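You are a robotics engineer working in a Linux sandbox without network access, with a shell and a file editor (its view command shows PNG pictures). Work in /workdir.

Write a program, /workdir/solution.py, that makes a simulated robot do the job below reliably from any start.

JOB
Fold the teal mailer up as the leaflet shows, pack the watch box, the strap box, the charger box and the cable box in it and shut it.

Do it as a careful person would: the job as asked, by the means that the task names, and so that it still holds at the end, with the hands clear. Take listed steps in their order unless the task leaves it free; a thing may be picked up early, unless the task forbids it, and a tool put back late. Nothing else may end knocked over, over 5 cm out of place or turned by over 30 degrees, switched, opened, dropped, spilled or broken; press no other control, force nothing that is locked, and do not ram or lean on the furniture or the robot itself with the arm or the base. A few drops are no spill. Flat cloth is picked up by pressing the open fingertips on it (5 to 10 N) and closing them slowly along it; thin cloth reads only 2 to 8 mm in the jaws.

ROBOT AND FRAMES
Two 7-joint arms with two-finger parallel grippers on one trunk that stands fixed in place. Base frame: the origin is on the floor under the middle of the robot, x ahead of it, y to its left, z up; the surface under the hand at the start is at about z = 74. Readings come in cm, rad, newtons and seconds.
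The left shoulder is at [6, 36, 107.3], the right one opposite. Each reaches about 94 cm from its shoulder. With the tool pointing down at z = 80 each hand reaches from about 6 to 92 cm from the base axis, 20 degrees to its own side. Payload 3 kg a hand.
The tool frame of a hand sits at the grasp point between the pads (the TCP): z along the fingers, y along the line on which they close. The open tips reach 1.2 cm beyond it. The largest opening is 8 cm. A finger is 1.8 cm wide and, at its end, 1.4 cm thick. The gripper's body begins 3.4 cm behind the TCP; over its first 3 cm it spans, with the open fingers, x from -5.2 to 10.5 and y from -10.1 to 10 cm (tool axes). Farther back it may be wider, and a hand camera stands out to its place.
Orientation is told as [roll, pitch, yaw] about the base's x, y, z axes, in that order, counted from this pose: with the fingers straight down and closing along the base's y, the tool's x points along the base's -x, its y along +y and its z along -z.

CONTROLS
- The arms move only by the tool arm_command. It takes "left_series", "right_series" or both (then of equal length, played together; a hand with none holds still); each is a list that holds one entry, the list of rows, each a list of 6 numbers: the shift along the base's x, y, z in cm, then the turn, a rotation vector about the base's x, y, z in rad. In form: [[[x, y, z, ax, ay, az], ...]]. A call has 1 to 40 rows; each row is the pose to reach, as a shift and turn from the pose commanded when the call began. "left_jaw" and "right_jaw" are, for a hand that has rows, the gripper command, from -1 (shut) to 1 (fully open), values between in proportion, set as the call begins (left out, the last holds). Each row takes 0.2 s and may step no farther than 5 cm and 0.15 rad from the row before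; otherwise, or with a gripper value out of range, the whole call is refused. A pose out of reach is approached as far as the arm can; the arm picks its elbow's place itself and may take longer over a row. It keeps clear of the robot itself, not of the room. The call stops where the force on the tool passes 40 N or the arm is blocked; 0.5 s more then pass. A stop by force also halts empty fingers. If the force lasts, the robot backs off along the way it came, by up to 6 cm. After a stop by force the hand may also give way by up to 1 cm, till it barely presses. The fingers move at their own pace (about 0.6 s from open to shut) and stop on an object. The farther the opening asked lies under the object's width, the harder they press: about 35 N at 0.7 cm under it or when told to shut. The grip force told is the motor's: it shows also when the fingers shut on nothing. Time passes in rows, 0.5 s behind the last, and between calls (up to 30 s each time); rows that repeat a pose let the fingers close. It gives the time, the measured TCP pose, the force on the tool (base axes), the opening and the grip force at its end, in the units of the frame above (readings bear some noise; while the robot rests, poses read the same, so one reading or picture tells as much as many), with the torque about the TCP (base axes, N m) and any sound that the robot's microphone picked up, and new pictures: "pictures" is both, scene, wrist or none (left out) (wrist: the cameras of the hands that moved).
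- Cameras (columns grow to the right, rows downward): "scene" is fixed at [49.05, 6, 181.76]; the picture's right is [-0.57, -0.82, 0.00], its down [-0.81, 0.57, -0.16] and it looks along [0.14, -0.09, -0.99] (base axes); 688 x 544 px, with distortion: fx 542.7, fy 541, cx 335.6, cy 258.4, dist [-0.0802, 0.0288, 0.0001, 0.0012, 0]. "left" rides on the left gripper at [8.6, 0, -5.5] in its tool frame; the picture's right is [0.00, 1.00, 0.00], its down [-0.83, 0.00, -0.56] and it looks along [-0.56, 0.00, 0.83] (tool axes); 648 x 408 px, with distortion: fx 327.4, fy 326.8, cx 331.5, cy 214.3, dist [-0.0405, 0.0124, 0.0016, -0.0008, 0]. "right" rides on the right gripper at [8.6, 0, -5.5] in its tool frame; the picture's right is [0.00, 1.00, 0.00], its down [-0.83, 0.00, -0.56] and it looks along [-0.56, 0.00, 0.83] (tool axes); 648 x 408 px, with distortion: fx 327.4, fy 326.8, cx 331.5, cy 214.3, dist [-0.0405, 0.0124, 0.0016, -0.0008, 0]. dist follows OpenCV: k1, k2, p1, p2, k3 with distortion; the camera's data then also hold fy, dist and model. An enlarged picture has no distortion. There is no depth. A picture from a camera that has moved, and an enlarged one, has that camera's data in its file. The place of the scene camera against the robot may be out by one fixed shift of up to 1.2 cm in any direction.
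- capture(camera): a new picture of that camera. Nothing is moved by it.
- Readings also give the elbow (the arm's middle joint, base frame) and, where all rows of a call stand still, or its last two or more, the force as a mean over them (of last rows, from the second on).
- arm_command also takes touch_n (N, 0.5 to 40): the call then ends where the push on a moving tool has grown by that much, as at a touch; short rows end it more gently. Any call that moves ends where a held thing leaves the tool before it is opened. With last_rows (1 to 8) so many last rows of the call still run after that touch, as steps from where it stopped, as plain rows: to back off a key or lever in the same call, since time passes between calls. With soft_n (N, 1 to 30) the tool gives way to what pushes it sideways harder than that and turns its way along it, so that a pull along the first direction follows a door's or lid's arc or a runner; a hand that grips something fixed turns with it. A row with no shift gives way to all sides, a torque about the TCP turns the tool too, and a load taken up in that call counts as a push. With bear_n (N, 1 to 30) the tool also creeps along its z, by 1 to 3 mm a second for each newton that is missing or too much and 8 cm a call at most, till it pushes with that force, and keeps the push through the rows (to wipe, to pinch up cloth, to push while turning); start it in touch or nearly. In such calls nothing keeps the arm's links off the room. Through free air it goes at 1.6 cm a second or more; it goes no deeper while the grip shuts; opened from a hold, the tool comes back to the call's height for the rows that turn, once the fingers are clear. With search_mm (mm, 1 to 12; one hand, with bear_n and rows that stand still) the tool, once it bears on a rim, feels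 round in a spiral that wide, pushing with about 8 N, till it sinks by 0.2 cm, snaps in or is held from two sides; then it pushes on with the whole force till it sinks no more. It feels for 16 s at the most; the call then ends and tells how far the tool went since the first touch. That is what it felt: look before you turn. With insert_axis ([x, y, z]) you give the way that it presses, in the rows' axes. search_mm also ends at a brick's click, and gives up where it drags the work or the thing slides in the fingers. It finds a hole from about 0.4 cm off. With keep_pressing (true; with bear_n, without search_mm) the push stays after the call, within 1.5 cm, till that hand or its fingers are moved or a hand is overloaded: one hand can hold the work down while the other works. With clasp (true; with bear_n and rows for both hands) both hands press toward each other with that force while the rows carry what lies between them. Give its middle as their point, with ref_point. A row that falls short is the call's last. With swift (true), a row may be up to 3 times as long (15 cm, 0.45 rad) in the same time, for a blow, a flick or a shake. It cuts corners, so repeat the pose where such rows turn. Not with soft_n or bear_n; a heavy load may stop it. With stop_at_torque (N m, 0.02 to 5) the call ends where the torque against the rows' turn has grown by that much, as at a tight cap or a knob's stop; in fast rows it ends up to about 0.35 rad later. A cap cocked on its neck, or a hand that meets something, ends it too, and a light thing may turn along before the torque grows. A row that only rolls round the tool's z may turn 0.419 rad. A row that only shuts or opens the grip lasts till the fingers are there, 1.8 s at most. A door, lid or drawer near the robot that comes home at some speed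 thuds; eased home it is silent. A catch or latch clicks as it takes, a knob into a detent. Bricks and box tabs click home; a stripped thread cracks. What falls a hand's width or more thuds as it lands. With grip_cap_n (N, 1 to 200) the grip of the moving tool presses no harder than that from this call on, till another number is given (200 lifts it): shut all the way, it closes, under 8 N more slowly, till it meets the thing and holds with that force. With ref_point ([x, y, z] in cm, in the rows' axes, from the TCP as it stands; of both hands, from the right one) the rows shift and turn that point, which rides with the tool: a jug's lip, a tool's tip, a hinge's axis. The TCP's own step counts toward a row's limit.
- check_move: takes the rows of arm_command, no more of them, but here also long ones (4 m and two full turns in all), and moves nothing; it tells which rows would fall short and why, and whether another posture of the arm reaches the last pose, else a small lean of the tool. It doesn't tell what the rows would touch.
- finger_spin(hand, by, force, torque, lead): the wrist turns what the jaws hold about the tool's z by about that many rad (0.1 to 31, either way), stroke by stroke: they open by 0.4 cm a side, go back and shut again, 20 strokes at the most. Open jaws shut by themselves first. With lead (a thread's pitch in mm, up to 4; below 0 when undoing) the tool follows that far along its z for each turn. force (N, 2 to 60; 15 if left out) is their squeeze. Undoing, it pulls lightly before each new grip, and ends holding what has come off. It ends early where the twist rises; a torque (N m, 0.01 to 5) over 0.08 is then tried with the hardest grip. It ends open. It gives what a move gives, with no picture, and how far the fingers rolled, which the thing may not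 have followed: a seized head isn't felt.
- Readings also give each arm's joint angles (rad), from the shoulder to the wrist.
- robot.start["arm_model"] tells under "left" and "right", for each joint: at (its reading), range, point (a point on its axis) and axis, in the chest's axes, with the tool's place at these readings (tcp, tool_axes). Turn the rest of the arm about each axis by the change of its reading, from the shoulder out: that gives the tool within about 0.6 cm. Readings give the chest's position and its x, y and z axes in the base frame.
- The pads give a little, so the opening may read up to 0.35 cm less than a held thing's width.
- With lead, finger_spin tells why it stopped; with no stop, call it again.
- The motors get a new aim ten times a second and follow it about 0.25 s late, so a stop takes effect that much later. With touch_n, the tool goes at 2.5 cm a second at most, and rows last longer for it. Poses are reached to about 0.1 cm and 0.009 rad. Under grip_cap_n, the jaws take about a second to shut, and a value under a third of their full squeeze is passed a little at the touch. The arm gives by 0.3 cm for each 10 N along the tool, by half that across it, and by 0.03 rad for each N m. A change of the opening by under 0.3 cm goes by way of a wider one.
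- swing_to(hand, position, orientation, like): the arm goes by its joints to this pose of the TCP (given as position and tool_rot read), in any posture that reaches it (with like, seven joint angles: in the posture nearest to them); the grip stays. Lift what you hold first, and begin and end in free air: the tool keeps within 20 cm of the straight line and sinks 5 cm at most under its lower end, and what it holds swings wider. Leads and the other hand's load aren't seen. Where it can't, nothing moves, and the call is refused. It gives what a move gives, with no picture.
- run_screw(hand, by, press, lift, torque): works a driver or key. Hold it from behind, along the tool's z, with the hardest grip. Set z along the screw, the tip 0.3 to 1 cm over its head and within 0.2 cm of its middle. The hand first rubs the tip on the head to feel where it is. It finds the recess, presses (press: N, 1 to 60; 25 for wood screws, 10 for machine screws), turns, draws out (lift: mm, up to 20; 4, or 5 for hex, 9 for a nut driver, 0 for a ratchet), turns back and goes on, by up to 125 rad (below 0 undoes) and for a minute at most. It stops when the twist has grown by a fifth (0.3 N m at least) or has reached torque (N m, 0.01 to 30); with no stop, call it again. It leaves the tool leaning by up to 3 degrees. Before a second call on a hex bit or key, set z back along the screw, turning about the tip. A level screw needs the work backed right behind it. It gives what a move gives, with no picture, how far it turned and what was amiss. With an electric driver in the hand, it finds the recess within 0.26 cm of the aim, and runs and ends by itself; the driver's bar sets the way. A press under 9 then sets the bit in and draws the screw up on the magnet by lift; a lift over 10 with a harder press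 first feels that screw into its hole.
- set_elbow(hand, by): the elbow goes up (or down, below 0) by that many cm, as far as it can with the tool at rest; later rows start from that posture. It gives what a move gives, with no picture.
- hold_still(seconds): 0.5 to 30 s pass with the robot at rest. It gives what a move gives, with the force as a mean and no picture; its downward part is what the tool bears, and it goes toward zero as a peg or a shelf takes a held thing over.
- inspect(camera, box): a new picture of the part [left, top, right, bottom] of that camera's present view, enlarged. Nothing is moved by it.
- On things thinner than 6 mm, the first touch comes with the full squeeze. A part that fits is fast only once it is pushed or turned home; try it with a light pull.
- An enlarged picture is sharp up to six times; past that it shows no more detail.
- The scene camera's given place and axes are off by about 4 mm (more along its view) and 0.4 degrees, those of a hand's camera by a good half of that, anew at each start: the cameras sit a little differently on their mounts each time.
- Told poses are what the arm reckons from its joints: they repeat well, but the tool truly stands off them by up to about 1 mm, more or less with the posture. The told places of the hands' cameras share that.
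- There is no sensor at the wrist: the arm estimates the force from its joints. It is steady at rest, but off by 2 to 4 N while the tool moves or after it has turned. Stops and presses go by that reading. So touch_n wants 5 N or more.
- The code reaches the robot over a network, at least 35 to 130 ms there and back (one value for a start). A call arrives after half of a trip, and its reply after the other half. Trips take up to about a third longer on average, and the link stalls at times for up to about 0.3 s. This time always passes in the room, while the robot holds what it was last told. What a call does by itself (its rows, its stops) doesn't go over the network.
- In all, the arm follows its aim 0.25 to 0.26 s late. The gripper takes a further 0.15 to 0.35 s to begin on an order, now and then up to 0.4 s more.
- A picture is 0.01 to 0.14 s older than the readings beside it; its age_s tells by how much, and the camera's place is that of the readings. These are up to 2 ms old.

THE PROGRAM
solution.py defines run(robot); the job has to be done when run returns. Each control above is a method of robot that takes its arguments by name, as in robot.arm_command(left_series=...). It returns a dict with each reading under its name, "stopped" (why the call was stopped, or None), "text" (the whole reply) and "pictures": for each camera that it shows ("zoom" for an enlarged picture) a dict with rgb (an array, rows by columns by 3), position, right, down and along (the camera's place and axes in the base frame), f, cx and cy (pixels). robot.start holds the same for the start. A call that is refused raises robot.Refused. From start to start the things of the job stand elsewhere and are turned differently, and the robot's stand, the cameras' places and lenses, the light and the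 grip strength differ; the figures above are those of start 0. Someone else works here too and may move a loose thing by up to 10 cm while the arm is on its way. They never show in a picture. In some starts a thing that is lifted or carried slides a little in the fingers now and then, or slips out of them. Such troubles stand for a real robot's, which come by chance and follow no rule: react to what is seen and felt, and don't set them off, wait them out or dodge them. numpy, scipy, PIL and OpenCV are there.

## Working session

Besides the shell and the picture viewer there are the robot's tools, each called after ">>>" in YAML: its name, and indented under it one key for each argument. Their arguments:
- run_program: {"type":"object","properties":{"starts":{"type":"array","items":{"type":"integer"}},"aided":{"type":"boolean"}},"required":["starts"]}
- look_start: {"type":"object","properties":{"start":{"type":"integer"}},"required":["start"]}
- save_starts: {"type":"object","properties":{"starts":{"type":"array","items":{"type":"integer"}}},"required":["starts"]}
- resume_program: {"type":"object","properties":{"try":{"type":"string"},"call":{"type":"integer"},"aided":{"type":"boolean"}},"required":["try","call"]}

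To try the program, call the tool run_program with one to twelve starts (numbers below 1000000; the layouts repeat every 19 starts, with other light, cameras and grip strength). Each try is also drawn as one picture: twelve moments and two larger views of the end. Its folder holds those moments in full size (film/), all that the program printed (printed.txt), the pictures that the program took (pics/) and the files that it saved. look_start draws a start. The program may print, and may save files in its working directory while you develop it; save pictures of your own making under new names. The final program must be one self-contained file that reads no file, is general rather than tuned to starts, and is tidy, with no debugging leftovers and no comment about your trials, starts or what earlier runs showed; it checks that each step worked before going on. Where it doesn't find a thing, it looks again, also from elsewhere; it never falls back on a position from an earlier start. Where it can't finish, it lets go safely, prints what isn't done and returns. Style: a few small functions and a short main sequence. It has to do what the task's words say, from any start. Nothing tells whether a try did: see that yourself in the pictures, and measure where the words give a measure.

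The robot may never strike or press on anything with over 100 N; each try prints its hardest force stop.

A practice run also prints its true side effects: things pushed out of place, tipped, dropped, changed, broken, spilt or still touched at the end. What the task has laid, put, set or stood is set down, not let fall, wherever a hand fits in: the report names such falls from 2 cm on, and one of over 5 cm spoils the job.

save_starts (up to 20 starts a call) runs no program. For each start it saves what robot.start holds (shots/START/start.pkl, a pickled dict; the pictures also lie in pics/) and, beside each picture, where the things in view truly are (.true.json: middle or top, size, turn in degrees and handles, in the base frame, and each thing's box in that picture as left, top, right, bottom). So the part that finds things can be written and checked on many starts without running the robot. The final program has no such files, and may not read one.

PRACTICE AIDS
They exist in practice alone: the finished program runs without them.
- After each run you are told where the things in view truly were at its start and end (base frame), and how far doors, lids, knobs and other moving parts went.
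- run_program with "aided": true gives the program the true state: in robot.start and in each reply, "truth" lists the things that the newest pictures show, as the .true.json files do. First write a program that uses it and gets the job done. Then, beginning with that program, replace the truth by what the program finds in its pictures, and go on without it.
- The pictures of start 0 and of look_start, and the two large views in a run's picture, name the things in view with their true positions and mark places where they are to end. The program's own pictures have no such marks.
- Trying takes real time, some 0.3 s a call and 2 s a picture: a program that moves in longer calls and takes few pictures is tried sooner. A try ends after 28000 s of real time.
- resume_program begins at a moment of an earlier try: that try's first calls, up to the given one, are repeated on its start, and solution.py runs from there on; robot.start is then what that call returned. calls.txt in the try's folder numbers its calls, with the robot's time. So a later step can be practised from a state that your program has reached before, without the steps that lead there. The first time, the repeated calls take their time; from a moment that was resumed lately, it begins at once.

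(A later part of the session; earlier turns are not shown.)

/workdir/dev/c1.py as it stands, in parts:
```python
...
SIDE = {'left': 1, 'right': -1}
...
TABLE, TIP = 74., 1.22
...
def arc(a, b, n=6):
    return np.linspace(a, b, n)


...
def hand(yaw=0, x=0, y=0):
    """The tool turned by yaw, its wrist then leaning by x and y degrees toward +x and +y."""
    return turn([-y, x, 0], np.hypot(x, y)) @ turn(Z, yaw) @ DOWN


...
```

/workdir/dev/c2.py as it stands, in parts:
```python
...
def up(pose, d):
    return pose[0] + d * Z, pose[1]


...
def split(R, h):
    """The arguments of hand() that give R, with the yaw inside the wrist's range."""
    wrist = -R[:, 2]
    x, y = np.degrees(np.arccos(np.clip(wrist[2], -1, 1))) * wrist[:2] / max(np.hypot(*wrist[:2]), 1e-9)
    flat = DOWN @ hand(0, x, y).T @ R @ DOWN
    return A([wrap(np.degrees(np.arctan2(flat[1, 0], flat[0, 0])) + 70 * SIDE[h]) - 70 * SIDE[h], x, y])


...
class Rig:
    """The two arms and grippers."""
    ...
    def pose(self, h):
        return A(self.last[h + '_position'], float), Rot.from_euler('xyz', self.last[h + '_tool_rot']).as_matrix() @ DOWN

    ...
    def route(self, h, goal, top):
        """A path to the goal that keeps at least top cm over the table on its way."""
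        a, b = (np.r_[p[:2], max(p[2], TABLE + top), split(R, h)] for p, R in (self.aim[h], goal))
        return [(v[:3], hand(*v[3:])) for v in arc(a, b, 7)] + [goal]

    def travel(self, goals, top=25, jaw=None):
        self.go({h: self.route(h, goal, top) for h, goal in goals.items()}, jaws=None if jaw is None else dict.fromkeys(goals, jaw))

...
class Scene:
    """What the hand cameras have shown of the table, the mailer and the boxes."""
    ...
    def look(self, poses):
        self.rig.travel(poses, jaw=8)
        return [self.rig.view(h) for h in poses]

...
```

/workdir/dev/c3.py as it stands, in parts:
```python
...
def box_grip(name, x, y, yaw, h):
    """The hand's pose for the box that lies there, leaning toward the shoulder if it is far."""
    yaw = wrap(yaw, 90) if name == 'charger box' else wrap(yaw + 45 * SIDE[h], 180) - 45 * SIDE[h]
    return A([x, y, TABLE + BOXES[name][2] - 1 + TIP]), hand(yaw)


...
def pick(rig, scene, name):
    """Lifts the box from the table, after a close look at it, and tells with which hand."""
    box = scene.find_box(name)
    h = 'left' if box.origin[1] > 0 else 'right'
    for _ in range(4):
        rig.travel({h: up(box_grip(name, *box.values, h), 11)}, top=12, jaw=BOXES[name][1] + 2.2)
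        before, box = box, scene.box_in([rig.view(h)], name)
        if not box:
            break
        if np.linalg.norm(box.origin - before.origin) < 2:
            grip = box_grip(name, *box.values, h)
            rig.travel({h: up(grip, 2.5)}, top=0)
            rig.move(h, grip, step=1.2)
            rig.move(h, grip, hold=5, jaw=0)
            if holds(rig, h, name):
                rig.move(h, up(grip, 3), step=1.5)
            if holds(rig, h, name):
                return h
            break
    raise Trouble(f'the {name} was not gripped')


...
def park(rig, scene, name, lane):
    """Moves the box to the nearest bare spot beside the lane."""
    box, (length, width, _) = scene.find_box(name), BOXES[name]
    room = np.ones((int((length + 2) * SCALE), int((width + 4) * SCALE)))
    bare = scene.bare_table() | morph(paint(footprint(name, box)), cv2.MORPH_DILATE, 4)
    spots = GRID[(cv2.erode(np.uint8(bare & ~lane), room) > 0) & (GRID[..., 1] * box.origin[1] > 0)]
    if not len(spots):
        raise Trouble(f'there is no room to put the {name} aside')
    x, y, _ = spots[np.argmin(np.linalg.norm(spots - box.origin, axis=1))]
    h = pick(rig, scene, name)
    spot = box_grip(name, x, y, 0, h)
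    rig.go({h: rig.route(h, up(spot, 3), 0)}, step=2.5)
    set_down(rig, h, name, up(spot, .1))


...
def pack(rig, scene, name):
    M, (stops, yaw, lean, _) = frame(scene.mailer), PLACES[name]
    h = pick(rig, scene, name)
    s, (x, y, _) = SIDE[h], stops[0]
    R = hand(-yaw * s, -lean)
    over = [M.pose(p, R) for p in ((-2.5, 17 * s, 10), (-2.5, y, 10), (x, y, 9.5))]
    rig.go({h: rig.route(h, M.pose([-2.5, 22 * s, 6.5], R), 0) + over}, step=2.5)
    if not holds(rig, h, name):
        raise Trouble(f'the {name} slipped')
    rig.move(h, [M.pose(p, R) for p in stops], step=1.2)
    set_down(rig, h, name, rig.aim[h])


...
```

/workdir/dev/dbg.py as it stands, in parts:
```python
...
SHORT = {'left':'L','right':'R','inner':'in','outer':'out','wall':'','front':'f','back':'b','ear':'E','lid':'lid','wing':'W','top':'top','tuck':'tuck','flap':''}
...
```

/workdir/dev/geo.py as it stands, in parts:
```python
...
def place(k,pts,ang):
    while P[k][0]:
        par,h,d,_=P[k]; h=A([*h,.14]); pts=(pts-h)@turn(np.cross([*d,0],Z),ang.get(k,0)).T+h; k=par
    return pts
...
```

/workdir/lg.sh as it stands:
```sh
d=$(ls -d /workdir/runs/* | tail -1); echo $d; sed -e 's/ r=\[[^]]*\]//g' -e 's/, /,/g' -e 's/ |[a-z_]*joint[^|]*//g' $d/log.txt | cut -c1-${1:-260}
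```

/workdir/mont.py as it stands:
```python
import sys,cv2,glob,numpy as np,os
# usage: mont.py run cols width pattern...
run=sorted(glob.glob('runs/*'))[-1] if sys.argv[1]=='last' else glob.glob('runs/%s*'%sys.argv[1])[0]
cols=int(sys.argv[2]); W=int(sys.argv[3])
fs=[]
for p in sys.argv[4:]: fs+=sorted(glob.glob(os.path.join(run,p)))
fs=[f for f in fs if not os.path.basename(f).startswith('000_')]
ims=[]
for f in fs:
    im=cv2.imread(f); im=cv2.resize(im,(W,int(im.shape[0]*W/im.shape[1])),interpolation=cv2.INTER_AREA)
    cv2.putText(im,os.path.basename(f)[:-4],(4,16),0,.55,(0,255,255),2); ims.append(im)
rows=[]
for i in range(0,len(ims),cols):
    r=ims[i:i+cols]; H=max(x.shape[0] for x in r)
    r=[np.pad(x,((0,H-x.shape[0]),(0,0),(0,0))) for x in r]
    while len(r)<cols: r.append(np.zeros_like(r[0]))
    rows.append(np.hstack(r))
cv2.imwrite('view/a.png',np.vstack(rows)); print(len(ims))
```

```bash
def take_front(rig, scene, h, y=6.2):
    """Pinches the front wall, slides the mailer to the place of work and holds it there."""
    M, goal, s = frame(scene.mailer), work_place(scene), SIDE[h]
    rig.travel({h: away(front_grip(M, s, y), 5)}, jaw=4.5)
    rig.move(h, front_grip(M, s, y), step=2)
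    rig.move(h, rig.aim[h], hold=3, jaw=0)
    if not .05 < rig.width(h) < 1:
        raise Trouble('the front wall was not gripped')
    if np.linalg.norm(M.origin - goal.origin) > 1 or abs(wrap(M.yaw - goal.yaw)) > 3:
        rig.move(h, [up(front_grip(blend(M, goal, u, u), s, y), .1) for u in arc(0, 1)], step=1.5)
        M = goal
        scene.mailer.update(zip(('x', 'y', 'yaw'), M.values))
    rig.move(h, up(front_grip(M, s, y), -.25), step=1)
    return M


def contact(R, way, low=-1.4, high=1.4):
    """The place (tool frame) where a fingertip that spans low to high in y meets a plane ahead of it."""
    points = A([[x, y, z] for x in (-.9, .9) for y in (low, high) for z in (0, TIP)])
    weight = np.exp(points @ R.T @ way / .12)
    return weight @ points / weight.sum()


def ear_pose(M, s, end, a, gap=0):
    """The finger that has turned the ear on side s of the front (end = -1) or back (end = 1) wall by a."""
    along, normal = A([-end * sind(a), s * cosd(a), 0]), A([-end * cosd(a), -s * sind(a), 0])
    spot = A([end * HX, 9 * s, 3]) + (4 + .15 * end) * along - MID * normal
    if end < 0:
        R = hand(s * np.interp(a, [100, 150], [0, 25]), 0, 15 * s)
        return M.pose(spot, R, contact(R, normal))
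    yaw, x, y = (np.interp(a, [0, 70, 132], v) for v in ([145, 93, 10], [30, 8, -22], [17, 35, 30]))
    R = hand(-s * yaw, x, s * y)
    return M.pose(spot, R, contact(R, normal, s * gap / 2, s * (gap / 2 + 1.4)))


def fold_ears(rig, scene, h):
    M, s = take_front(rig, scene, OTHER[h]), SIDE[h]
    rig.travel({h: away(ear_pose(M, s, 1, -32, 7.6), 9)}, jaw=7.6)
    rig.move(h, ear_pose(M, s, 1, -32, 7.6), step=2)
    rig.move(h, [ear_pose(M, s, 1, a, 7.6) for a in arc(-15, 40, 5)], step=1.5)
    rig.move(h, [ear_pose(M, s, 1, a, 2.5) for a in arc(55, 132, 7)], step=1.5, jaw=2.5)
    rig.wait(6)
    rig.move(h, [ear_pose(M, s, 1, a, 2.5) for a in arc(120, 60, 5)] + [away(ear_pose(M, s, 1, 60, 2.5), 7)], step=2)
    rig.travel({h: ear_pose(M, s, -1, -28)}, top=9, jaw=0)
    rig.move(h, [ear_pose(M, s, -1, a) for a in arc(-10, 146, 12)], step=1.5)
    rig.wait(6)
    rig.move(h, [ear_pose(M, s, -1, a) for a in arc(130, 70, 5)] + [up(ear_pose(M, s, -1, 70), 5)], step=2)


def tipped(M, pose, s, a):
    """The pose when the mailer is lifted a little and tipped about the edge of its base opposite to side s."""
    R, pivot = turn(M.R @ X, s * a), M.point([0, -s * HY, 0])
    return pivot + R @ (pose[0] - pivot) + (.11 * a - .25) * Z, R @ pose[1]


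def lift_pose(M, s, a, tip=0, feed=.5):
    """The finger's side under the free edge of the side panel that stands at a while the base is tipped."""
    u = np.clip((a - 48) / 22, 0, 1)
    R = hand(-90 * s * (1 - u), 0, s * (28 - 8 * u))
    side = np.clip(4 * R.T @ [0, -s, 0], -1, 1) * [.9, 1.4, 0] + [0, 0, TIP - 2.6 + 1.1 * u]
    edge = [-.8 * u, s * (2 * HY * cosd(tip) - HY + 12.08 * cosd(a) + MID * sind(a) - feed), 2 * HY * sind(tip) + 12.08 * sind(a)]
    return M.pose(edge, R, side)


def side_pose(M, s, y, z, gap, inset=0, lean=0):
    """The tip of the inner finger at y and z, across the side wall; inset is counted from its pad."""
    return M.pose([-.8, s * y, z], hand(0, 0, lean * s), (0, -s * (gap / 2 + inset), TIP))


def raise_side(rig, M, h):
    """Tips the mailer so that the finger gets under the side panel, and raises that."""
    s, holder = SIDE[h], OTHER[h]
    grip = front_grip(M, -s)
    rig.travel({h: lift_pose(M, s, 7, 10, -2.5)}, jaw=0)
    rig.move(holder, [tipped(M, grip, s, a) for a in arc(0, 11, 3)], step=1)
    rig.move(h, lift_pose(M, s, 7, 10), step=1)
    rig.move(h, [lift_pose(M, s, a, 10) for a in (16, 25)], step=1)
    rig.go({holder: [tipped(M, grip, s, tip) for tip in (7, 3.5, 0)],
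            h: [lift_pose(M, s, a, tip) for a, tip in ((33, 7), (41, 3.5), (48, 0))]}, step=1)
    rig.move(h, [lift_pose(M, s, a) for a in arc(52, 70)], step=1.5)
    rig.move(h, [side_pose(M, s, HY + 10.6 * cosd(a) - .2, 10.6 * sind(a), 0, 1.4, 20) for a in (80, 90)], step=1.5)


def press_rim(rig, M, h, y, gap, done):
    """Presses on the top of the side wall with the palm, which takes its time to give, until done."""
    for _ in range(10):
        rig.move(h, side_pose(M, SIDE[h], y, min(rig.height(h) - TIP, 1.9) - 1.4, gap), step=.4, hold=10)
        if done():
            return True


def fold_side(rig, scene, h):
    """Raises the side wall, rolls its lining over the ears and presses the tabs into their slots."""
    M, s = take_front(rig, scene, OTHER[h]), SIDE[h]
    raise_side(rig, M, h)
    rig.move(h, [side_pose(M, s, HY - 4.7 * sind(b) + MID * cosd(b) - .3, WALL + MID + 4.7 * cosd(b) + MID * sind(b), 4.6, 1.4, 20 - b / 3.5)
                 for b in arc(25, 70, 4)], step=1.5, jaw=4.6)
    rig.move(h, [side_pose(M, s, y, z, 4.6) for y, z in ((5.2, 6.5), (5.2, 3.6), (6.5, 2.3))], step=1)
    press_rim(rig, M, h, 6.5, 4.6, lambda: rig.height(h) < 2.9)
    rig.move(h, [side_pose(M, s, 6.5, 2, 4.6), side_pose(M, s, 7.6, 2, 2.4)], step=1, jaw=2.4)
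    rig.move(h, side_pose(M, s, 8.52, 2, .92), step=1, hold=6, jaw=.8)
    press_rim(rig, M, h, 8.52, .92, lambda: 'click' in str(rig.last.get('heard')))
    rig.move(h, side_pose(M, s, 7.6, 1.7, 2.8), hold=3, jaw=3.5)
    press_rim(rig, M, h, 7.6, 2.8, lambda: rig.height(h) < 2.72)
    rig.move(h, up(rig.aim[h], 7))


# ---------------------------------------------------------------- the lid

def wing_pose(M, s, a):
    """The front finger that has turned the lid's wing by a; the rear finger stays behind the lid."""
    along, normal = A([-sind(a), s * cosd(a), 0]), A([-cosd(a), -s * sind(a), 0])
    R = hand(-90 * s, 0, 72 * s)
    return M.pose(A([HX + .3, 8.2 * s, 11.3]) + 3.9 * along - MID * normal, R, contact(R, normal, -3.25 * s, -4.65 * s))


def fold_wing(rig, scene, h):
    """Turns the wing round and squeezes it against the upright lid."""
    M, s = take_front(rig, scene, OTHER[h], 6.2 if h == 'right' else 2.6), SIDE[h]
    rig.travel({h: away(wing_pose(M, s, -30), 6)}, jaw=6.5)
    rig.move(h, wing_pose(M, s, -30), step=2)
    rig.move(h, [wing_pose(M, s, a) for a in arc(-10, 135, 12)], step=1.5)
    rig.move(h, M.pose([HX, 5.3 * s, 11.3], hand(-90 * s, 0, 72 * s), (0, 0, TIP)), step=1.5, hold=4, jaw=1.05)
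    rig.wait(5)
    rig.move(h, [wing_pose(M, s, a) for a in arc(135, 80, 4)] + [away(wing_pose(M, s, 80), 7)], step=1.5, jaw=6.5)


def open_lid(rig, scene):
    """Lays the lid back by its flap, which is kept upright and so gets its bend too."""
    M = take_front(rig, scene, 'right', 2.6)

    def grip(a, tilt=0):
        T = turn(Y, -tilt)
        return M.pose(A([HX + .3 + 10.9 * sind(a), 4.3, WALL + MID + 10.9 * cosd(a)]) + 2.5 * T[:, 2], T @ hand(-90, 0, 10))

    rig.travel({'left': away(grip(0), 5)}, top=27, jaw=6)
    rig.move('left', grip(0), step=2)
    rig.move('left', grip(0), hold=4, jaw=0)
    if rig.width('left') < .05:
        raise Trouble('the flap was not gripped')
    rig.move('left', [grip(a, np.interp(a, [0, 15, 104], [0, 12, 0])) for a in arc(5, 104, 11)], step=1.5)
    rig.wait(6)
    rig.move('left', [grip(a) for a in arc(95, 60, 4)], step=1.5)
    rig.move('left', grip(60), hold=3, jaw=6)
    rig.move('left', away(grip(60), 6))


def on_lid(a, r, flap=0, e=0):
    """The outer face of the lid, shut by a, r from its hinge; or of its flap, bent by flap, e farther on."""
    return A([HX, 0, WALL + MID]) + turn(Y, -a) @ (r * Z + turn(Y, -flap) @ [MID, 0, e])


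def shut_lid(rig, scene):
    """Leads the lid over by a finger on its flap, tucks that behind the front wall and presses the lid home."""
    M = frame(scene.mailer)

    def tuck(a):
        flap = np.interp(a, [-55, -40, -15, 10, 64, 71], [59, 80, 106, 122, 122, 114])
        outer = 1.4 * (a + flap < 90)
        R = hand(90, -np.interp(a, [-55, -25, 50, 71], [14, 0, 0, 20]))
        return M.pose(on_lid(a, 10.9, flap, 2.5 + outer), R, (0, 2.2 + outer, TIP))

    def press(a):
        return M.pose(on_lid(a, 8.8), hand(90), (0, -4, TIP))

    hold = M.pose([0, 9.05, 6.1], hand(90, 0, 74), (-.9, 0, TIP))
    rig.travel({'left': (hold[0] + M.R @ [0, 4, 3], hold[1])}, jaw=6)
    rig.move('left', up(hold, 1.2), step=1.2)
    bear_down(rig, 'left', hold, 16)
    rig.travel({'right': (tuck(-55)[0] + M.R @ [2.5, 0, 0], tuck(-55)[1])}, top=24, jaw=4.4)
    rig.move('right', [tuck(a) for a in arc(-55, 50, 12)], step=1.5)
    rig.move('right', [tuck(a) for a in (54, 59, 64, 67, 71)], step=1)
    rig.move('right', press(68), step=1, jaw=8)
    rig.move('right', [press(a) for a in arc(74, 95, 4)], step=.8)
    rig.wait(5)
    rig.move('right', up(rig.aim['right'], 8), step=1)


# ---------------------------------------------------------------- the job

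def attempt(rig, action, *arguments):
    """Tries the action and frees the hands, whether it worked or not."""
    try:
        action(*arguments)
    except Trouble as trouble:
        print(f'{action.__name__}: {trouble}')
    rig.let_go('left', 'right')


def achieve(rig, scene, folds, done, action, *arguments):
    """Repeats the action until a fresh look, which expects the folds at these angles, finds it done."""
    for _ in range(3):
        attempt(rig, action, rig, scene, *arguments)
        scene.find_mailer(folds)
        if done(scene.mailer):
            return
    raise Trouble(f'{" ".join([action.__name__, *arguments])} did not work')


def fold_mailer(rig, scene):
    scene.find_mailer()
    scene.find_table()
    bring_to_edge(rig, scene)
    scene.calibrate()
    achieve(rig, scene, {'tilt': 12, 'back': 1}, lambda m: m['tilt'] + m['back'] > 8, crease_back)
    achieve(rig, scene, {'front': 81, 'tilt': 12, 'back': 1}, lambda m: m['front'] > 68, fold_front)
    achieve(rig, scene, {'back': 82, 'tilt': 0, 'lid': 0, 'front': 81}, lambda m: m['back'] > 68, fold_back)
    for h in ('right', 'left'):
        ears = {h + ' front ear': 85, h + ' back ear': 75}
        achieve(rig, scene, {**ears, 'front': 85, 'back': 80}, lambda m: min(m[ear] for ear in ears) > 55, fold_ears, h)
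    for h in ('left', 'right'):
        scene.mailer.update({h + ' front ear': 90, h + ' back ear': 90})
        side = {h + ' wall': 90, h + ' rim': 85, h + ' lining': 95, 'front': 88, 'back': 86}
        achieve(rig, scene, side, lambda m: m[h + ' wall'] > 80, fold_side, h)
    for h in ('right', 'left'):
        achieve(rig, scene, {h + ' wing': 96, 'lid': 0}, lambda m: m[h + ' wing'] > 80, fold_wing, h)
    achieve(rig, scene, {'lid': -55, 'flap': 59}, lambda m: m['lid'] < -45, open_lid)


def run(robot):
    rig = Rig(robot)
    scene = Scene(rig)
    left_to_do = ['folding the mailer', *(f'packing the {name}' for name in PLACES), 'shutting the mailer']
    try:
        fold_mailer(rig, scene)
        for name in PLACES:
            left_to_do.pop(0)
            achieve(rig, scene, {}, lambda m: is_packed(scene, name), pack, name)
        left_to_do.pop(0)
        achieve(rig, scene, {'lid': 88, 'flap': 92}, lambda m: m['lid'] > 82, shut_lid)
    except Trouble as trouble:
        print(f'Stopped, as {trouble}. Not done: {", ".join(left_to_do)}.')
E
cat > dev/dbg.py <<'E'


# ================= dev-only logging
import pickle, sys, time, re
SHORT = {'left':'L','right':'R','inner':'in','outer':'out','wall':'','front':'f','back':'b','ear':'E','lid':'lid','wing':'W','top':'top','tuck':'tuck','flap':''}
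class DBG: f = None; n = 0; ang = {}; things = {}; k = 0; mark = ''
def LOG(*a):
    if DBG.f is None: DBG.f = open('log.txt', 'w')
    print(*a, file=DBG.f, flush=True)
def _truth(r):
    t = ''
    for x in r.get('truth') or []:
        if 'now' in x:
            k = ''.join(SHORT.get(w, w) for w in x['name'].split()[2:])
            if abs(x['now'] - DBG.ang.get(k, 0)) > 1.5: t += f"{k}={x['now']:.0f} "; DBG.ang[k] = x['now']
            DBG.things[k] = x['now']
        elif x['name'] == 'teal mailer' or x['name'] in BOXES:
            c = A([*x['centre'], (x['yaw'] or 0) + 90 * (x['name'] in ('teal mailer', 'cable box')), x.get('tilt') or 0]); n = x['name'].split()[0]
            o = DBG.ang.get(n)
            if o is None or np.abs(c - o)[:3].max() > .25 or abs(wrap(c[3] - o[3])) > 1.5 or abs(c[4] - o[4]) > 2:
                t += f"{n}=({c[0]:.1f},{c[1]:.1f},z{c[2]-TABLE:.1f},{wrap(c[3]):.0f}" + (f",tilt{c[4]:.0f}" if c[4] else '') + ') '; DBG.ang[n] = c
            DBG.things[n] = c
    return t
class Spy:
    def __init__(s, robot): s.r = robot; s.start = robot.start; s.Refused = robot.Refused; s.ref = Frame(0, 0, 0); LOG('start', _truth(robot.start))
    def __getattr__(s, name):
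        def call(**kw):
            DBG.n += 1
            fr = sys._getframe(1)
            while fr.f_code.co_name in ('go', 'move', 'travel', 'wait', 'view', 'look', '<listcomp>', '_go'): fr = fr.f_back
            try: r = getattr(s.r, name)(**kw)
            except s.Refused as e: LOG(f'#{DBG.n} {fr.f_code.co_name}:{fr.f_lineno} REFUSED', str(e)[:200]); raise
            tr = _truth(r); c = DBG.things.get('teal'); M = Frame(c[0], c[1], c[3]) if c is not None else frame(DBG.scene.mailer) if DBG.scene.mailer else Frame(0, 0, 0)
            t = f"#{DBG.n} {fr.f_code.co_name}:{fr.f_lineno} t={r.get('time', 0):.0f}"
            for h in SIDE:
                if h + '_series' in kw and r[h + '_position'][2] < 100:
                    t += f" {h[0].upper()} p={np.round(M.local(A(r[h+'_position'])), 2).tolist()} F={np.round(A(r[h+'_force']) @ M.R).astype(int).tolist()}".replace(', ', ',') + (f" w={r[h+'_width']}" if r[h+'_width'] > .02 else '')
            if r.get('stopped'): t += ' STOP:' + str(r['stopped'])[:90]
            if r.get('heard'): t += ' HEARD:' + str(r['heard'])
            m = re.findall(r'short by ([\d.]+) cm and ([\d.]+) rad', r['text'])
            if m: t += f' SHORT{max(m)}'
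            if name != 'capture' or tr: LOG(t, '||', tr)
            return r
        return call
def _save(tag, views, extra):
    DBG.k += 1
    pickle.dump(dict(tag=tag, views=[(v.h, {k: (cv2.imencode('.png', x)[1] if k == 'rgb' else x) for k, x in v.picture.items()}, v.tips) for v in views], truth=dict(DBG.things), **extra), open(f'look{DBG.k:02d}.pkl', 'wb'))
    return DBG.k
_view_init = View.__init__
def _vi(self, h, picture, tips): _view_init(self, h, picture, tips); self.tips = tips
View.__init__ = _vi
_scene_init = Scene.__init__
def _si(self, rig): _scene_init(self, rig); DBG.scene = self
Scene.__init__ = _si
def _err(v, n, period=360):
    c = DBG.things.get(n)
    return f"({v[0]:.1f},{v[1]:.1f},{wrap(v[2]):.1f})" + ('' if c is None else f" err=({v[0]-c[0]:.2f},{v[1]-c[1]:.2f},{wrap(v[2]-c[3], period):.1f})")
_match = Scene.match
def _m(self, views, folds):
    t0 = time.process_time(); k = _save('mailer', views, dict(mailer=dict(self.mailer), mount=dict(self.mount), folds=folds, edge=getattr(self, 'edge', None), left_end=getattr(self, 'left_end', None), n=DBG.n))
    v, m = _match(self, views, folds)
    LOG(f'@@ look{k} #{DBG.n}', v and _err(frame(v).values, 'teal'), v and ' '.join(f'{k}={v[k]:.0f}' for k in folds), f'miss={m:.2f} {time.process_time()-t0:.1f}s')
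    pickle.dump((v, dict(self.mount), getattr(self, 'edge', None), getattr(self, 'left_end', None)), open(f'state{DBG.n:03d}.pkl', 'wb'))
    return v, m
Scene.match = _m
_cal = Scene.calibrate
def _c(self):
    _cal(self); LOG('@@ calib', _err(frame(self.mailer).values, 'teal'), np.round(list(self.mount.values()), 2).tolist())
Scene.calibrate = _c
_ft = Scene.find_table
def _f(self): _ft(self); LOG(f'@@ table edge={self.edge:.1f} left={self.left_end:.1f}')
Scene.find_table = _f
_bi = Scene.box_in
def _b(self, views, name, floor=0):
    b = _bi(self, views, name, floor); k = _save(name, views, dict(mount=dict(self.mount))) if len(views) == 1 else ''
    s = f"{name} " + (_err(b.values, name.split()[0], 90 if name == 'charger box' else 180) if b else 'NONE')
    if len(views) == 1 or floor or not b or DBG.k < 2: LOG(f'@@ box{k}', s)
    return b
Scene.box_in = _b
_print = print
def print(*a, **k):
    if 'file' not in k: LOG('@@ PRINT', *a)
    _print(*a, **k)
_run = run
def run(robot):
    t0 = time.time()
    try: (resume if 'resume' in globals() else _run)(Spy(robot))
    finally: LOG(f'@@ END real {time.time()-t0:.0f}s', {k: (round(v) if np.isscalar(v) else np.round(v, 1).tolist()) for k, v in DBG.things.items()})
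E
cat > mk.sh <<'E'
cd /workdir; cat dev/c1.py dev/c2.py dev/c3.py > final.py
if [ "$1" = final ]; then cp final.py solution.py; else cat final.py dev/dbg.py $1 > solution.py; fi; python3 -m py_compile solution.py
E
sh mk.sh; wc -l final.py
cat > /tmp/v3.py <<'E'
import sys,time,pickle,json,glob; sys.path.insert(0,'/workdir')
from final import *
def views(i):
    d=pickle.load(open(f'/workdir/shots/{i}/start.pkl','rb')); T={}
    for f in glob.glob(f'/workdir/shots/{i}/pics/*.true.json'): T.update({t['name']:t for t in json.load(open(f))['things']})
    V=[]
    for h in SIDE:
        R=Rot.from_euler('xyz',d[h+'_tool_rot']).as_matrix()@DOWN
        V.append(View(h,d['pictures'][h],A(d[h+'_position'])+R@[.9,0,TIP]))
    return V,T
for i in list(range(19)):
    V,T=views(i); S=Scene(None); t0=time.time(); v,m=S.match(V,{}); t=T['teal mailer']
    s=f"{i} {time.time()-t0:.1f}s d=({v['x']-t['centre'][0]:.2f},{v['y']-t['centre'][1]:.2f},{wrap(v['yaw']-t['yaw']-90):.1f}) m={m:.2f} " if v else f'{i} none '
    for n in BOXES:
        b=T.get(n); q=S.box_in(V,n)
        s+=f"| {n[:2]} "+(f"{q.origin[0]-b['centre'][0]:.1f},{q.origin[1]-b['centre'][1]:.1f},{wrap(q.yaw-b['yaw']-90*(n[1]=='a' and n[0]=='c'),90 if n[1]=='h' else 180):.0f} " if q and b else f"none{b and b['centre'][:2]} ")
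    print(s,f'{time.time()-t0:.1f}s')
E
python3 /tmp/v3.py
```

```text
954 final.py
0 0.5s d=(-0.12,0.03,-0.3) m=0.00 | wa -0.3,-0.4,-0 | st -0.1,-0.1,0 | ch none[76.2, -34.9] | ca -0.1,0.1,0  1.0s
1 0.6s d=(-0.10,0.12,0.2) m=0.00 | wa -0.3,0.0,1 | st -0.1,0.1,0 | ch -0.0,0.1,0 | ca 0.1,0.2,1  1.1s
2 0.5s d=(-0.18,-0.06,0.7) m=0.00 | wa none[70.4, 37.8] | st -0.4,-0.3,0 | ch -0.6,-0.2,4 | ca 0.0,-0.1,-1  1.1s
3 0.5s d=(-0.09,-0.04,-0.6) m=0.00 | wa 0.1,-0.0,-1 | st 0.2,0.1,0 | ch -0.2,-0.1,-0 | ca -0.1,-0.4,1  1.0s
4 0.6s d=(0.24,-0.10,0.1) m=0.01 | wa 0.4,-0.2,0 | st 0.4,-0.2,-1 | ch 0.1,0.0,-1 | ca 0.1,-0.0,-2  1.3s
5 1.2s d=(-0.30,-0.17,0.3) m=0.19 | wa -0.4,-0.1,-0 | st 0.2,-0.0,0 | ch -0.7,0.4,1 | ca -0.3,0.2,1  1.8s
6 0.5s d=(-0.04,0.09,0.0) m=0.00 | wa -0.0,-0.1,-0 | st 0.0,0.1,-0 | ch -0.2,-0.0,-0 | ca -0.2,0.0,-1  1.1s
7 0.5s d=(-0.10,-0.21,0.5) m=0.04 | wa -0.7,-0.5,1 | st -0.3,-0.2,-0 | ch 0.2,0.0,-1 | ca 0.3,-0.1,1  1.1s
8 0.5s d=(-0.02,-0.38,-0.0) m=0.01 | wa -0.1,-0.3,-1 | st 0.1,-0.1,-0 | ch 0.0,-0.4,1 | ca 0.1,-0.4,1  1.1s
9 0.6s d=(-0.08,0.02,-0.6) m=0.07 | wa 0.1,-0.1,0 | st 0.3,0.1,-1 | ch -0.4,0.2,1 | ca -0.0,0.1,1  1.1s
10 0.6s d=(-0.19,-0.08,-0.4) m=0.07 | wa -0.6,-0.1,0 | st 0.3,-0.3,-0 | ch -0.3,-0.3,-0 | ca -0.4,-0.3,0  1.1s
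11 0.5s d=(-0.02,-0.25,0.9) m=0.11 | wa -0.6,-0.0,-1 | st 0.0,-0.0,1 | ch 0.2,-0.2,0 | ca 0.2,-0.1,-1  1.1s
12 0.6s d=(0.07,0.28,0.5) m=0.01 | wa -0.3,-0.3,-1 | st -0.2,-0.1,0 | ch -0.0,0.5,-1 | ca 0.0,0.3,3  1.2s
13 0.5s d=(0.16,-0.08,-0.1) m=0.05 | wa 0.1,-0.1,-0 | st 0.4,0.2,1 | ch -0.0,0.1,-1 | ca 0.3,-0.2,6  1.1s
14 1.1s d=(-0.14,-0.13,0.7) m=0.13 | wa -0.7,-0.3,-0 | st -0.4,0.1,-1 | ch 0.2,-0.1,-0 | ca 0.2,-0.0,1  1.7s
15 1.3s d=(5.09,-5.44,110.1) m=0.73 | wa -0.0,0.3,0 | st none[72.4, 37.3] | ch -0.1,-0.2,1 | ca 0.0,-0.1,-2  1.7s
16 0.5s d=(0.03,0.20,-0.2) m=0.01 | wa 0.4,-0.0,2 | st none[51.9, 32.4] | ch -0.1,0.0,0 | ca -0.0,0.0,-6  0.9s
17 1.2s d=(-0.50,-0.28,0.3) m=0.22 | wa 0.2,-0.0,1 | st 0.3,-0.1,0 | ch -0.4,-0.2,2 | ca -0.3,-0.2,0  1.8s
18 1.1s d=(-0.20,-0.56,0.9) m=0.14 | wa -0.5,-0.4,-1 | st -0.4,-0.4,-1 | ch 0.1,-0.0,-1 | ca 0.3,-0.3,-0  1.6s
```

>>> run_program:
  starts: [13]
  aided: true

```text
start 13: the program ran to its end; ended at 109 s after 57 calls; force stops 0; side effects: none; picture: runs/053_start13/film.png
truly, at the start (base frame, cm): teal mailer middle [60.5, -2.0, 74.1], turned -90.0 degrees; watch box middle [64.2, 32.9, 74.9], turned 147.0 degrees; teal mailer inside top [60.9, -2.0, 74.3], turned -90.0 degrees; strap box middle [76.7, 32.1, 74.8], turned 120.0 degrees; charger box middle [56.8, -39.5, 74.9], turned 136.0 degrees; cable box middle [77.9, -34.1, 74.8], turned -60.0 degrees; teal mailer left front ear middle [52.1, 9.5, 74.1], turned to -0.0 degrees (shut 90.0, open 0.0); teal mailer left inner wall middle [60.5, 16.7, 74.1], turned to 0.0 degrees (shut 90.0, open 0.0); teal mailer left wall top middle [60.5, 13.5, 74.1], turned to 0.0 degrees (shut 90.0, open 0.0); teal mailer left outer wall middle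 [60.5, 10.3, 74.1], turned to -0.0 degrees (shut 90.0, open 0.0); teal mailer right inner wall middle [60.5, -20.6, 74.1], turned to 0.0 degrees (shut 90.0, open 0.0); teal mailer right wall top middle [60.5, -17.5, 74.1], turned to 0.0 degrees (shut 90.0, open 0.0); teal mailer right front ear middle [52.1, -13.5, 74.1], turned to -0.0 degrees (shut 90.0, open 0.0); teal mailer right outer wall middle [60.5, -14.2, 74.1], turned to -0.0 degrees (shut 90.0, open 0.0); teal mailer front wall middle [52.0, -2.0, 74.1], turned to 0.0 degrees (shut 90.0, open 0.0); teal mailer left back ear middle [68.9, 9.5, 74.1], turned to 0.0 degrees (shut 90.0, open 0.0)
truly, at the end (base frame, cm): teal mailer middle [51.4, -5.8, 74.2], turned -99.0 degrees; watch box middle [64.2, 32.9, 74.9], turned 147.0 degrees; teal mailer inside top [51.8, -5.9, 74.3], turned -99.0 degrees; strap box middle [76.7, 32.1, 74.8], turned 120.0 degrees; charger box middle [56.8, -39.5, 74.9], turned 136.0 degrees; cable box middle [77.9, -34.1, 74.8], turned -60.0 degrees
truly, parts that move: teal mailer left front ear turns from 90 (shut) to 0 (open) degrees: -0 at the start, -0 to -0 on the way, 0 at the end; teal mailer left inner wall turns from 90 (shut) to 0 (open) degrees: 0 at the start, 0 to 0.1 on the way, 0.1 at the end; teal mailer left wall top turns from 90 (shut) to 0 (open) degrees: 0 at the start, -0.1 to 0 on the way, -0.1 at the end; teal mailer left outer wall turns from 90 (shut) to 0 (open) degrees: -0 at the start, -0 to -0 on the way, 0 at the end; teal mailer right inner wall turns from 90 (shut) to 0 (open) degrees: 0 at the start, 0 to 0.1 on the way, 0.1 at the end; teal mailer right wall top turns from 90 (shut) to 0 (open) degrees: 0 at the start, -0.1 to 0 on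 the way, -0.1 at the end; teal mailer right front ear turns from 90 (shut) to 0 (open) degrees: -0 at the start, -0 to -0 on the way, 0 at the end; teal mailer right outer wall turns from 90 (shut) to 0 (open) degrees: -0 at the start, -0 to -0 on the way, 0 at the end
crease_back: a place was out of reach
crease_back: a place was out of reach
crease_back: a place was out of reach
Stopped, as crease_back did not work. Not done: folding the mailer, packing the strap box, packing the cable box, packing the charger box, packing the watch box, shutting the mailer.
```

```bash
cd /workdir
sh lg.sh 220
```

```text
/workdir/runs/053_start13
start teal=(60.5,-2.0,z0.1,0) watch=(64.2,32.9,z0.9,147) strap=(76.7,32.1,z0.8,120) charger=(56.8,-39.5,z0.9,136) cable=(77.9,-34.1,z0.8,30) 
#1 survey:403 t=2 || 
@@ look1 #3 (60.7,-2.1,-0.2) err=(0.16,-0.07,-0.2)  miss=0.05 0.6s
@@ table edge=44.0 left=42.0
@@ box watch box (64.0,32.9,147.5) err=(-0.16,-0.04,0.5)
@@ box strap box (77.0,32.1,120.2) err=(0.33,0.01,0.2)
@@ box charger box (56.8,-39.4,45.8) err=(-0.03,0.13,-0.2)
@@ box cable box (78.1,-34.2,30.0) err=(0.23,-0.14,0.0)
#4 drag:622 t=8 L p=[1.49,18.04,3.35] F=[0,0,2] R p=[1.43,-18.21,3.34] F=[0,-1,1] || 
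#5 drag:623 t=9 L p=[1.53,18.02,1.75] F=[-3,2,7] R p=[1.41,-18.19,1.77] F=[1,-1,4] || 
#6 drag:624 t=13 L p=[1.19,17.81,1.74] F=[2,1,8] R p=[-0.79,-18.38,1.75] F=[2,1,5] || teal=(52.2,-5.7,z0.2,-7) 
#7 drag:625 t=15 L p=[1.24,17.79,4.58] F=[0,1,2] R p=[-0.81,-18.42,4.5] F=[0,-1,-1] || 
#8 let_go:377 t=16 L p=[0.48,18.82,10.38] F=[1,1,0] || 
#9 let_go:377 t=18 R p=[-1.27,-19.56,10.35] F=[1,0,-1] || 
#10 survey:403 t=22 || 
@@ look2 #12 (52.2,-5.8,-6.9) err=(0.13,-0.10,0.1)  miss=0.09 0.3s
#13 drag:622 t=28 L p=[1.52,18.17,3.36] F=[-1,1,3] R p=[1.39,-18.05,3.34] F=[-1,-2,1] || 
#14 drag:623 t=29 L p=[1.36,18.19,1.75] F=[-2,0,8] R p=[1.31,-18.08,1.72] F=[-1,-2,7] || 
#15 drag:624 t=30 L p=[1.46,18.19,1.74] F=[0,2,8] R p=[0.82,-18.17,1.75] F=[3,-2,4] || teal=(51.3,-5.8,z0.2,-9) 
#16 drag:625 t=32 L p=[1.39,18.14,4.47] F=[0,0,1] R p=[0.6,-18.08,4.53] F=[1,-1,0] || 
#17 let_go:377 t=33 L p=[0.61,19.09,10.33] F=[0,0,2] || 
#18 let_go:377 t=35 R p=[0.24,-19.29,10.35] F=[0,-1,0] || 
#19 survey:403 t=40 || 
@@ look3 #21 (51.3,-5.9,-9.2) err=(0.01,-0.02,-0.2)  miss=0.07 0.3s
#22 side_views:407 t=45 || 
@@ calib (51.3,-5.8,-8.6) err=(-0.04,0.09,0.4) [0.17,-0.12,0.28,0.21,0.13,-0.15,-0.1,0.12,0.05,-0.08,0.26,-0.53]
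#25 hold_down:654 t=50 R p=[6.47,0.37,4.92] F=[1,0,2] || 
#26 bear_down:648 t=52 R p=[6.49,0.35,2.25] F=[2,0,2] || 
#27 bear_down:649 t=54 R p=[6.51,0.4,1.8] F=[-1,-2,12] || 
#28 crease_back:672 t=55 SHORT('2.6','0.105') || 
@@ PRINT crease_back: a place was out of reach
#29 let_go:377 t=57 R p=[8.03,-0.38,7.04] F=[0,0,2] || 
#30 side_views:407 t=62 || 
#33 survey:403 t=66 || 
@@ look4 #35 (51.3,-5.8,-8.6) err=(-0.01,0.11,0.4) tilt=0 back=0 miss=0.00 0.7s
#36 hold_down:654 t=71 R p=[6.57,0.31,4.98] F=[2,0,3] || 
#37 bear_down:648 t=73 R p=[6.57,0.31,2.22] F=[2,0,3] || 
#38 bear_down:649 t=75 R p=[6.56,0.3,1.75] F=[-2,-1,13] || 
#39 crease_back:672 t=77 SHORT('0.7','0.0') || 
@@ PRINT crease_back: a place was out of reach
#40 let_go:377 t=78 R p=[8.14,-0.48,7.0] F=[2,-1,0] || 
#41 side_views:407 t=83 || 
#44 survey:403 t=88 || 
@@ look5 #46 (51.3,-5.8,-8.6) err=(-0.00,0.09,0.4) tilt=0 back=0 miss=0.00 0.7s
#47 hold_down:654 t=92 R p=[6.58,0.26,4.91] F=[1,1,2] || 
#48 bear_down:648 t=94 R p=[6.57,0.27,2.14] F=[1,-1,3] || 
#49 bear_down:649 t=96 R p=[6.57,0.29,1.77] F=[-3,-2,13] || 
#50 crease_back:672 t=98 SHORT('1.8','0.017') || 
@@ PRINT crease_back: a place was out of reach
#51 let_go:377 t=100 R p=[8.0,-0.58,7.04] F=[2,0,0] || 
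#52 side_views:407 t=105 || 
#55 survey:403 t=109 || 
@@ look6 #57 (51.3,-5.8,-8.6) err=(-0.05,0.00,0.4) tilt=0 back=0 miss=0.00 0.7s
@@ PRINT Stopped,as crease_back did not work. Not done: folding the mailer,packing the strap box,packing the cable box,packing the charger box,packing the watch box,shutting the mailer.
@@ END real 177s {'teal': [51.4,-5.8,74.2,-9.0,0.0],'watch': [64.2,32.9,74.9,147.0,0.0],'strap': [76.7,32.1,74.8,120.0,0.0],'charger': [56.8,-39.5,74.9,136.0,0.0],'cable': [77.9,-34.1,74.8,30.0,0.0],'LfE': 0,'Lin': 0,'Lt
```

```bash
cd /workdir; sed -n 25,30p runs/053*/calls.txt | cut -c1-400; ls runs/053*/pics | head -30; python3 mont.py last 2 700 'pics/*3[124]_*.png' 'pics/*35_*.png'
```

```text
25 50.0 s arm_command
26 51.6 s arm_command
27 53.6 s arm_command
28 55.4 s arm_command
29 57.0 s arm_command
30 62.1 s arm_command
000_left.json
000_left.png
000_right.json
000_right.png
000_scene.json
000_scene.png
002_left.json
002_left.png
003_right.json
003_right.png
014_left.json
014_left.png
015_right.json
015_right.png
026_left.json
026_left.png
027_right.json
027_right.png
030_left.json
030_left.png
031_right.json
031_right.png
041_left.json
041_left.png
042_right.json
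042_right.png
044_left.json
044_left.png
045_right.json
045_right.png
1
```

View /workdir/runs/053_start13/film.png

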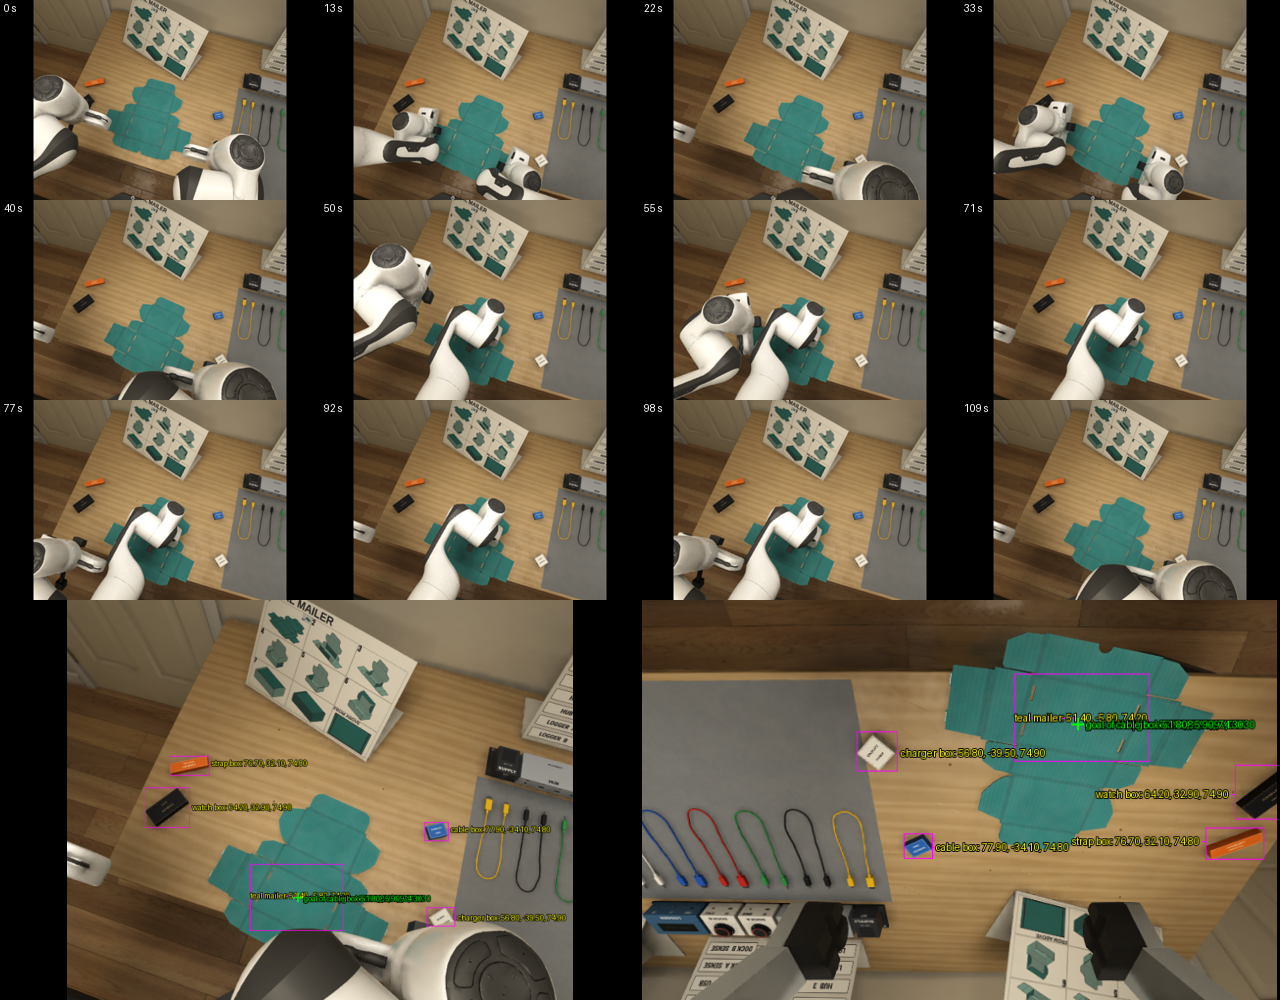

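```bash
cd /workdir; python3 - <<'E'
s=open('dev/c2.py').read()
s=s.replace('''        """A path to the goal that keeps at least top cm over the table on its way."""
        a, b = (np.r_[p[:2], max(p[2], TABLE + top), split(R, h)] for p, R in (self.aim[h], goal))
        return [(v[:3], hand(*v[3:])) for v in arc(a, b, 7)] + [goal]
''','''        """A path to the goal that crosses the table top cm over it."""
        a, b = (np.r_[p[:2], TABLE + top, split(R, h)] for p, R in (self.aim[h], goal))
        return [(v[:3], hand(*v[3:])) for v in arc(a, b, 7)] + [goal]
''')
s=s.replace('''        self.rig.travel(poses, jaw=8)
''','''        self.rig.travel(poses, top=min(place[2] for place, _ in poses.values()) - TABLE - 8, jaw=8)
''')
open('dev/c2.py','w').write(s)
s=open('dev/c3.py').read()
s=s.replace("rig.travel({h: up(box_grip(name, *box.values, h), 11)}, top=12, jaw","rig.travel({h: up(box_grip(name, *box.values, h), 11)}, top=14, jaw")
s=s.replace("            rig.travel({h: up(grip, 2.5)}, top=0)\n","            rig.travel({h: up(grip, 2.5)}, top=11)\n")
s=s.replace("rig.route(h, up(spot, 3), 0)","rig.route(h, up(spot, 3), 5.5)")
s=s.replace("rig.route(h, M.pose([-2.5, 22 * s, 6.5], R), 0)","rig.route(h, M.pose([-2.5, 22 * s, 6.5], R), 5.5)")
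s=s.replace("rig.travel({h: ear_pose(M, s, -1, -28)}, top=9, jaw=0)","rig.travel({h: ear_pose(M, s, -1, -28)}, top=10, jaw=0)")
open('dev/c3.py','w').write(s)
s=open('dev/dbg.py').read()
s=s.replace("if m: t += f' SHORT{max(m)}'","if m: t += f' SHORT{max(m)} ' + [l for l in r['text'].split('\\n') if 'short by' in l][0][:300] + str([r[h + '_elbow'] for h in SIDE])")
s=s.replace("r[h + '_position'][2] < 100","(r[h + '_position'][2] < 100 or 'short by' in r['text'])")
s+='''
def restore(robot, run, n):
    """dev: scene state as saved by an earlier run"""
    rig = Rig(robot); scene = Scene(rig)
    scene.mailer, scene.mount, scene.edge, scene.left_end = run
    DBG.n = n
    return rig, scene
'''
open('dev/dbg.py','w').write(s)
E
sh mk.sh
```

```text
(no output)
```

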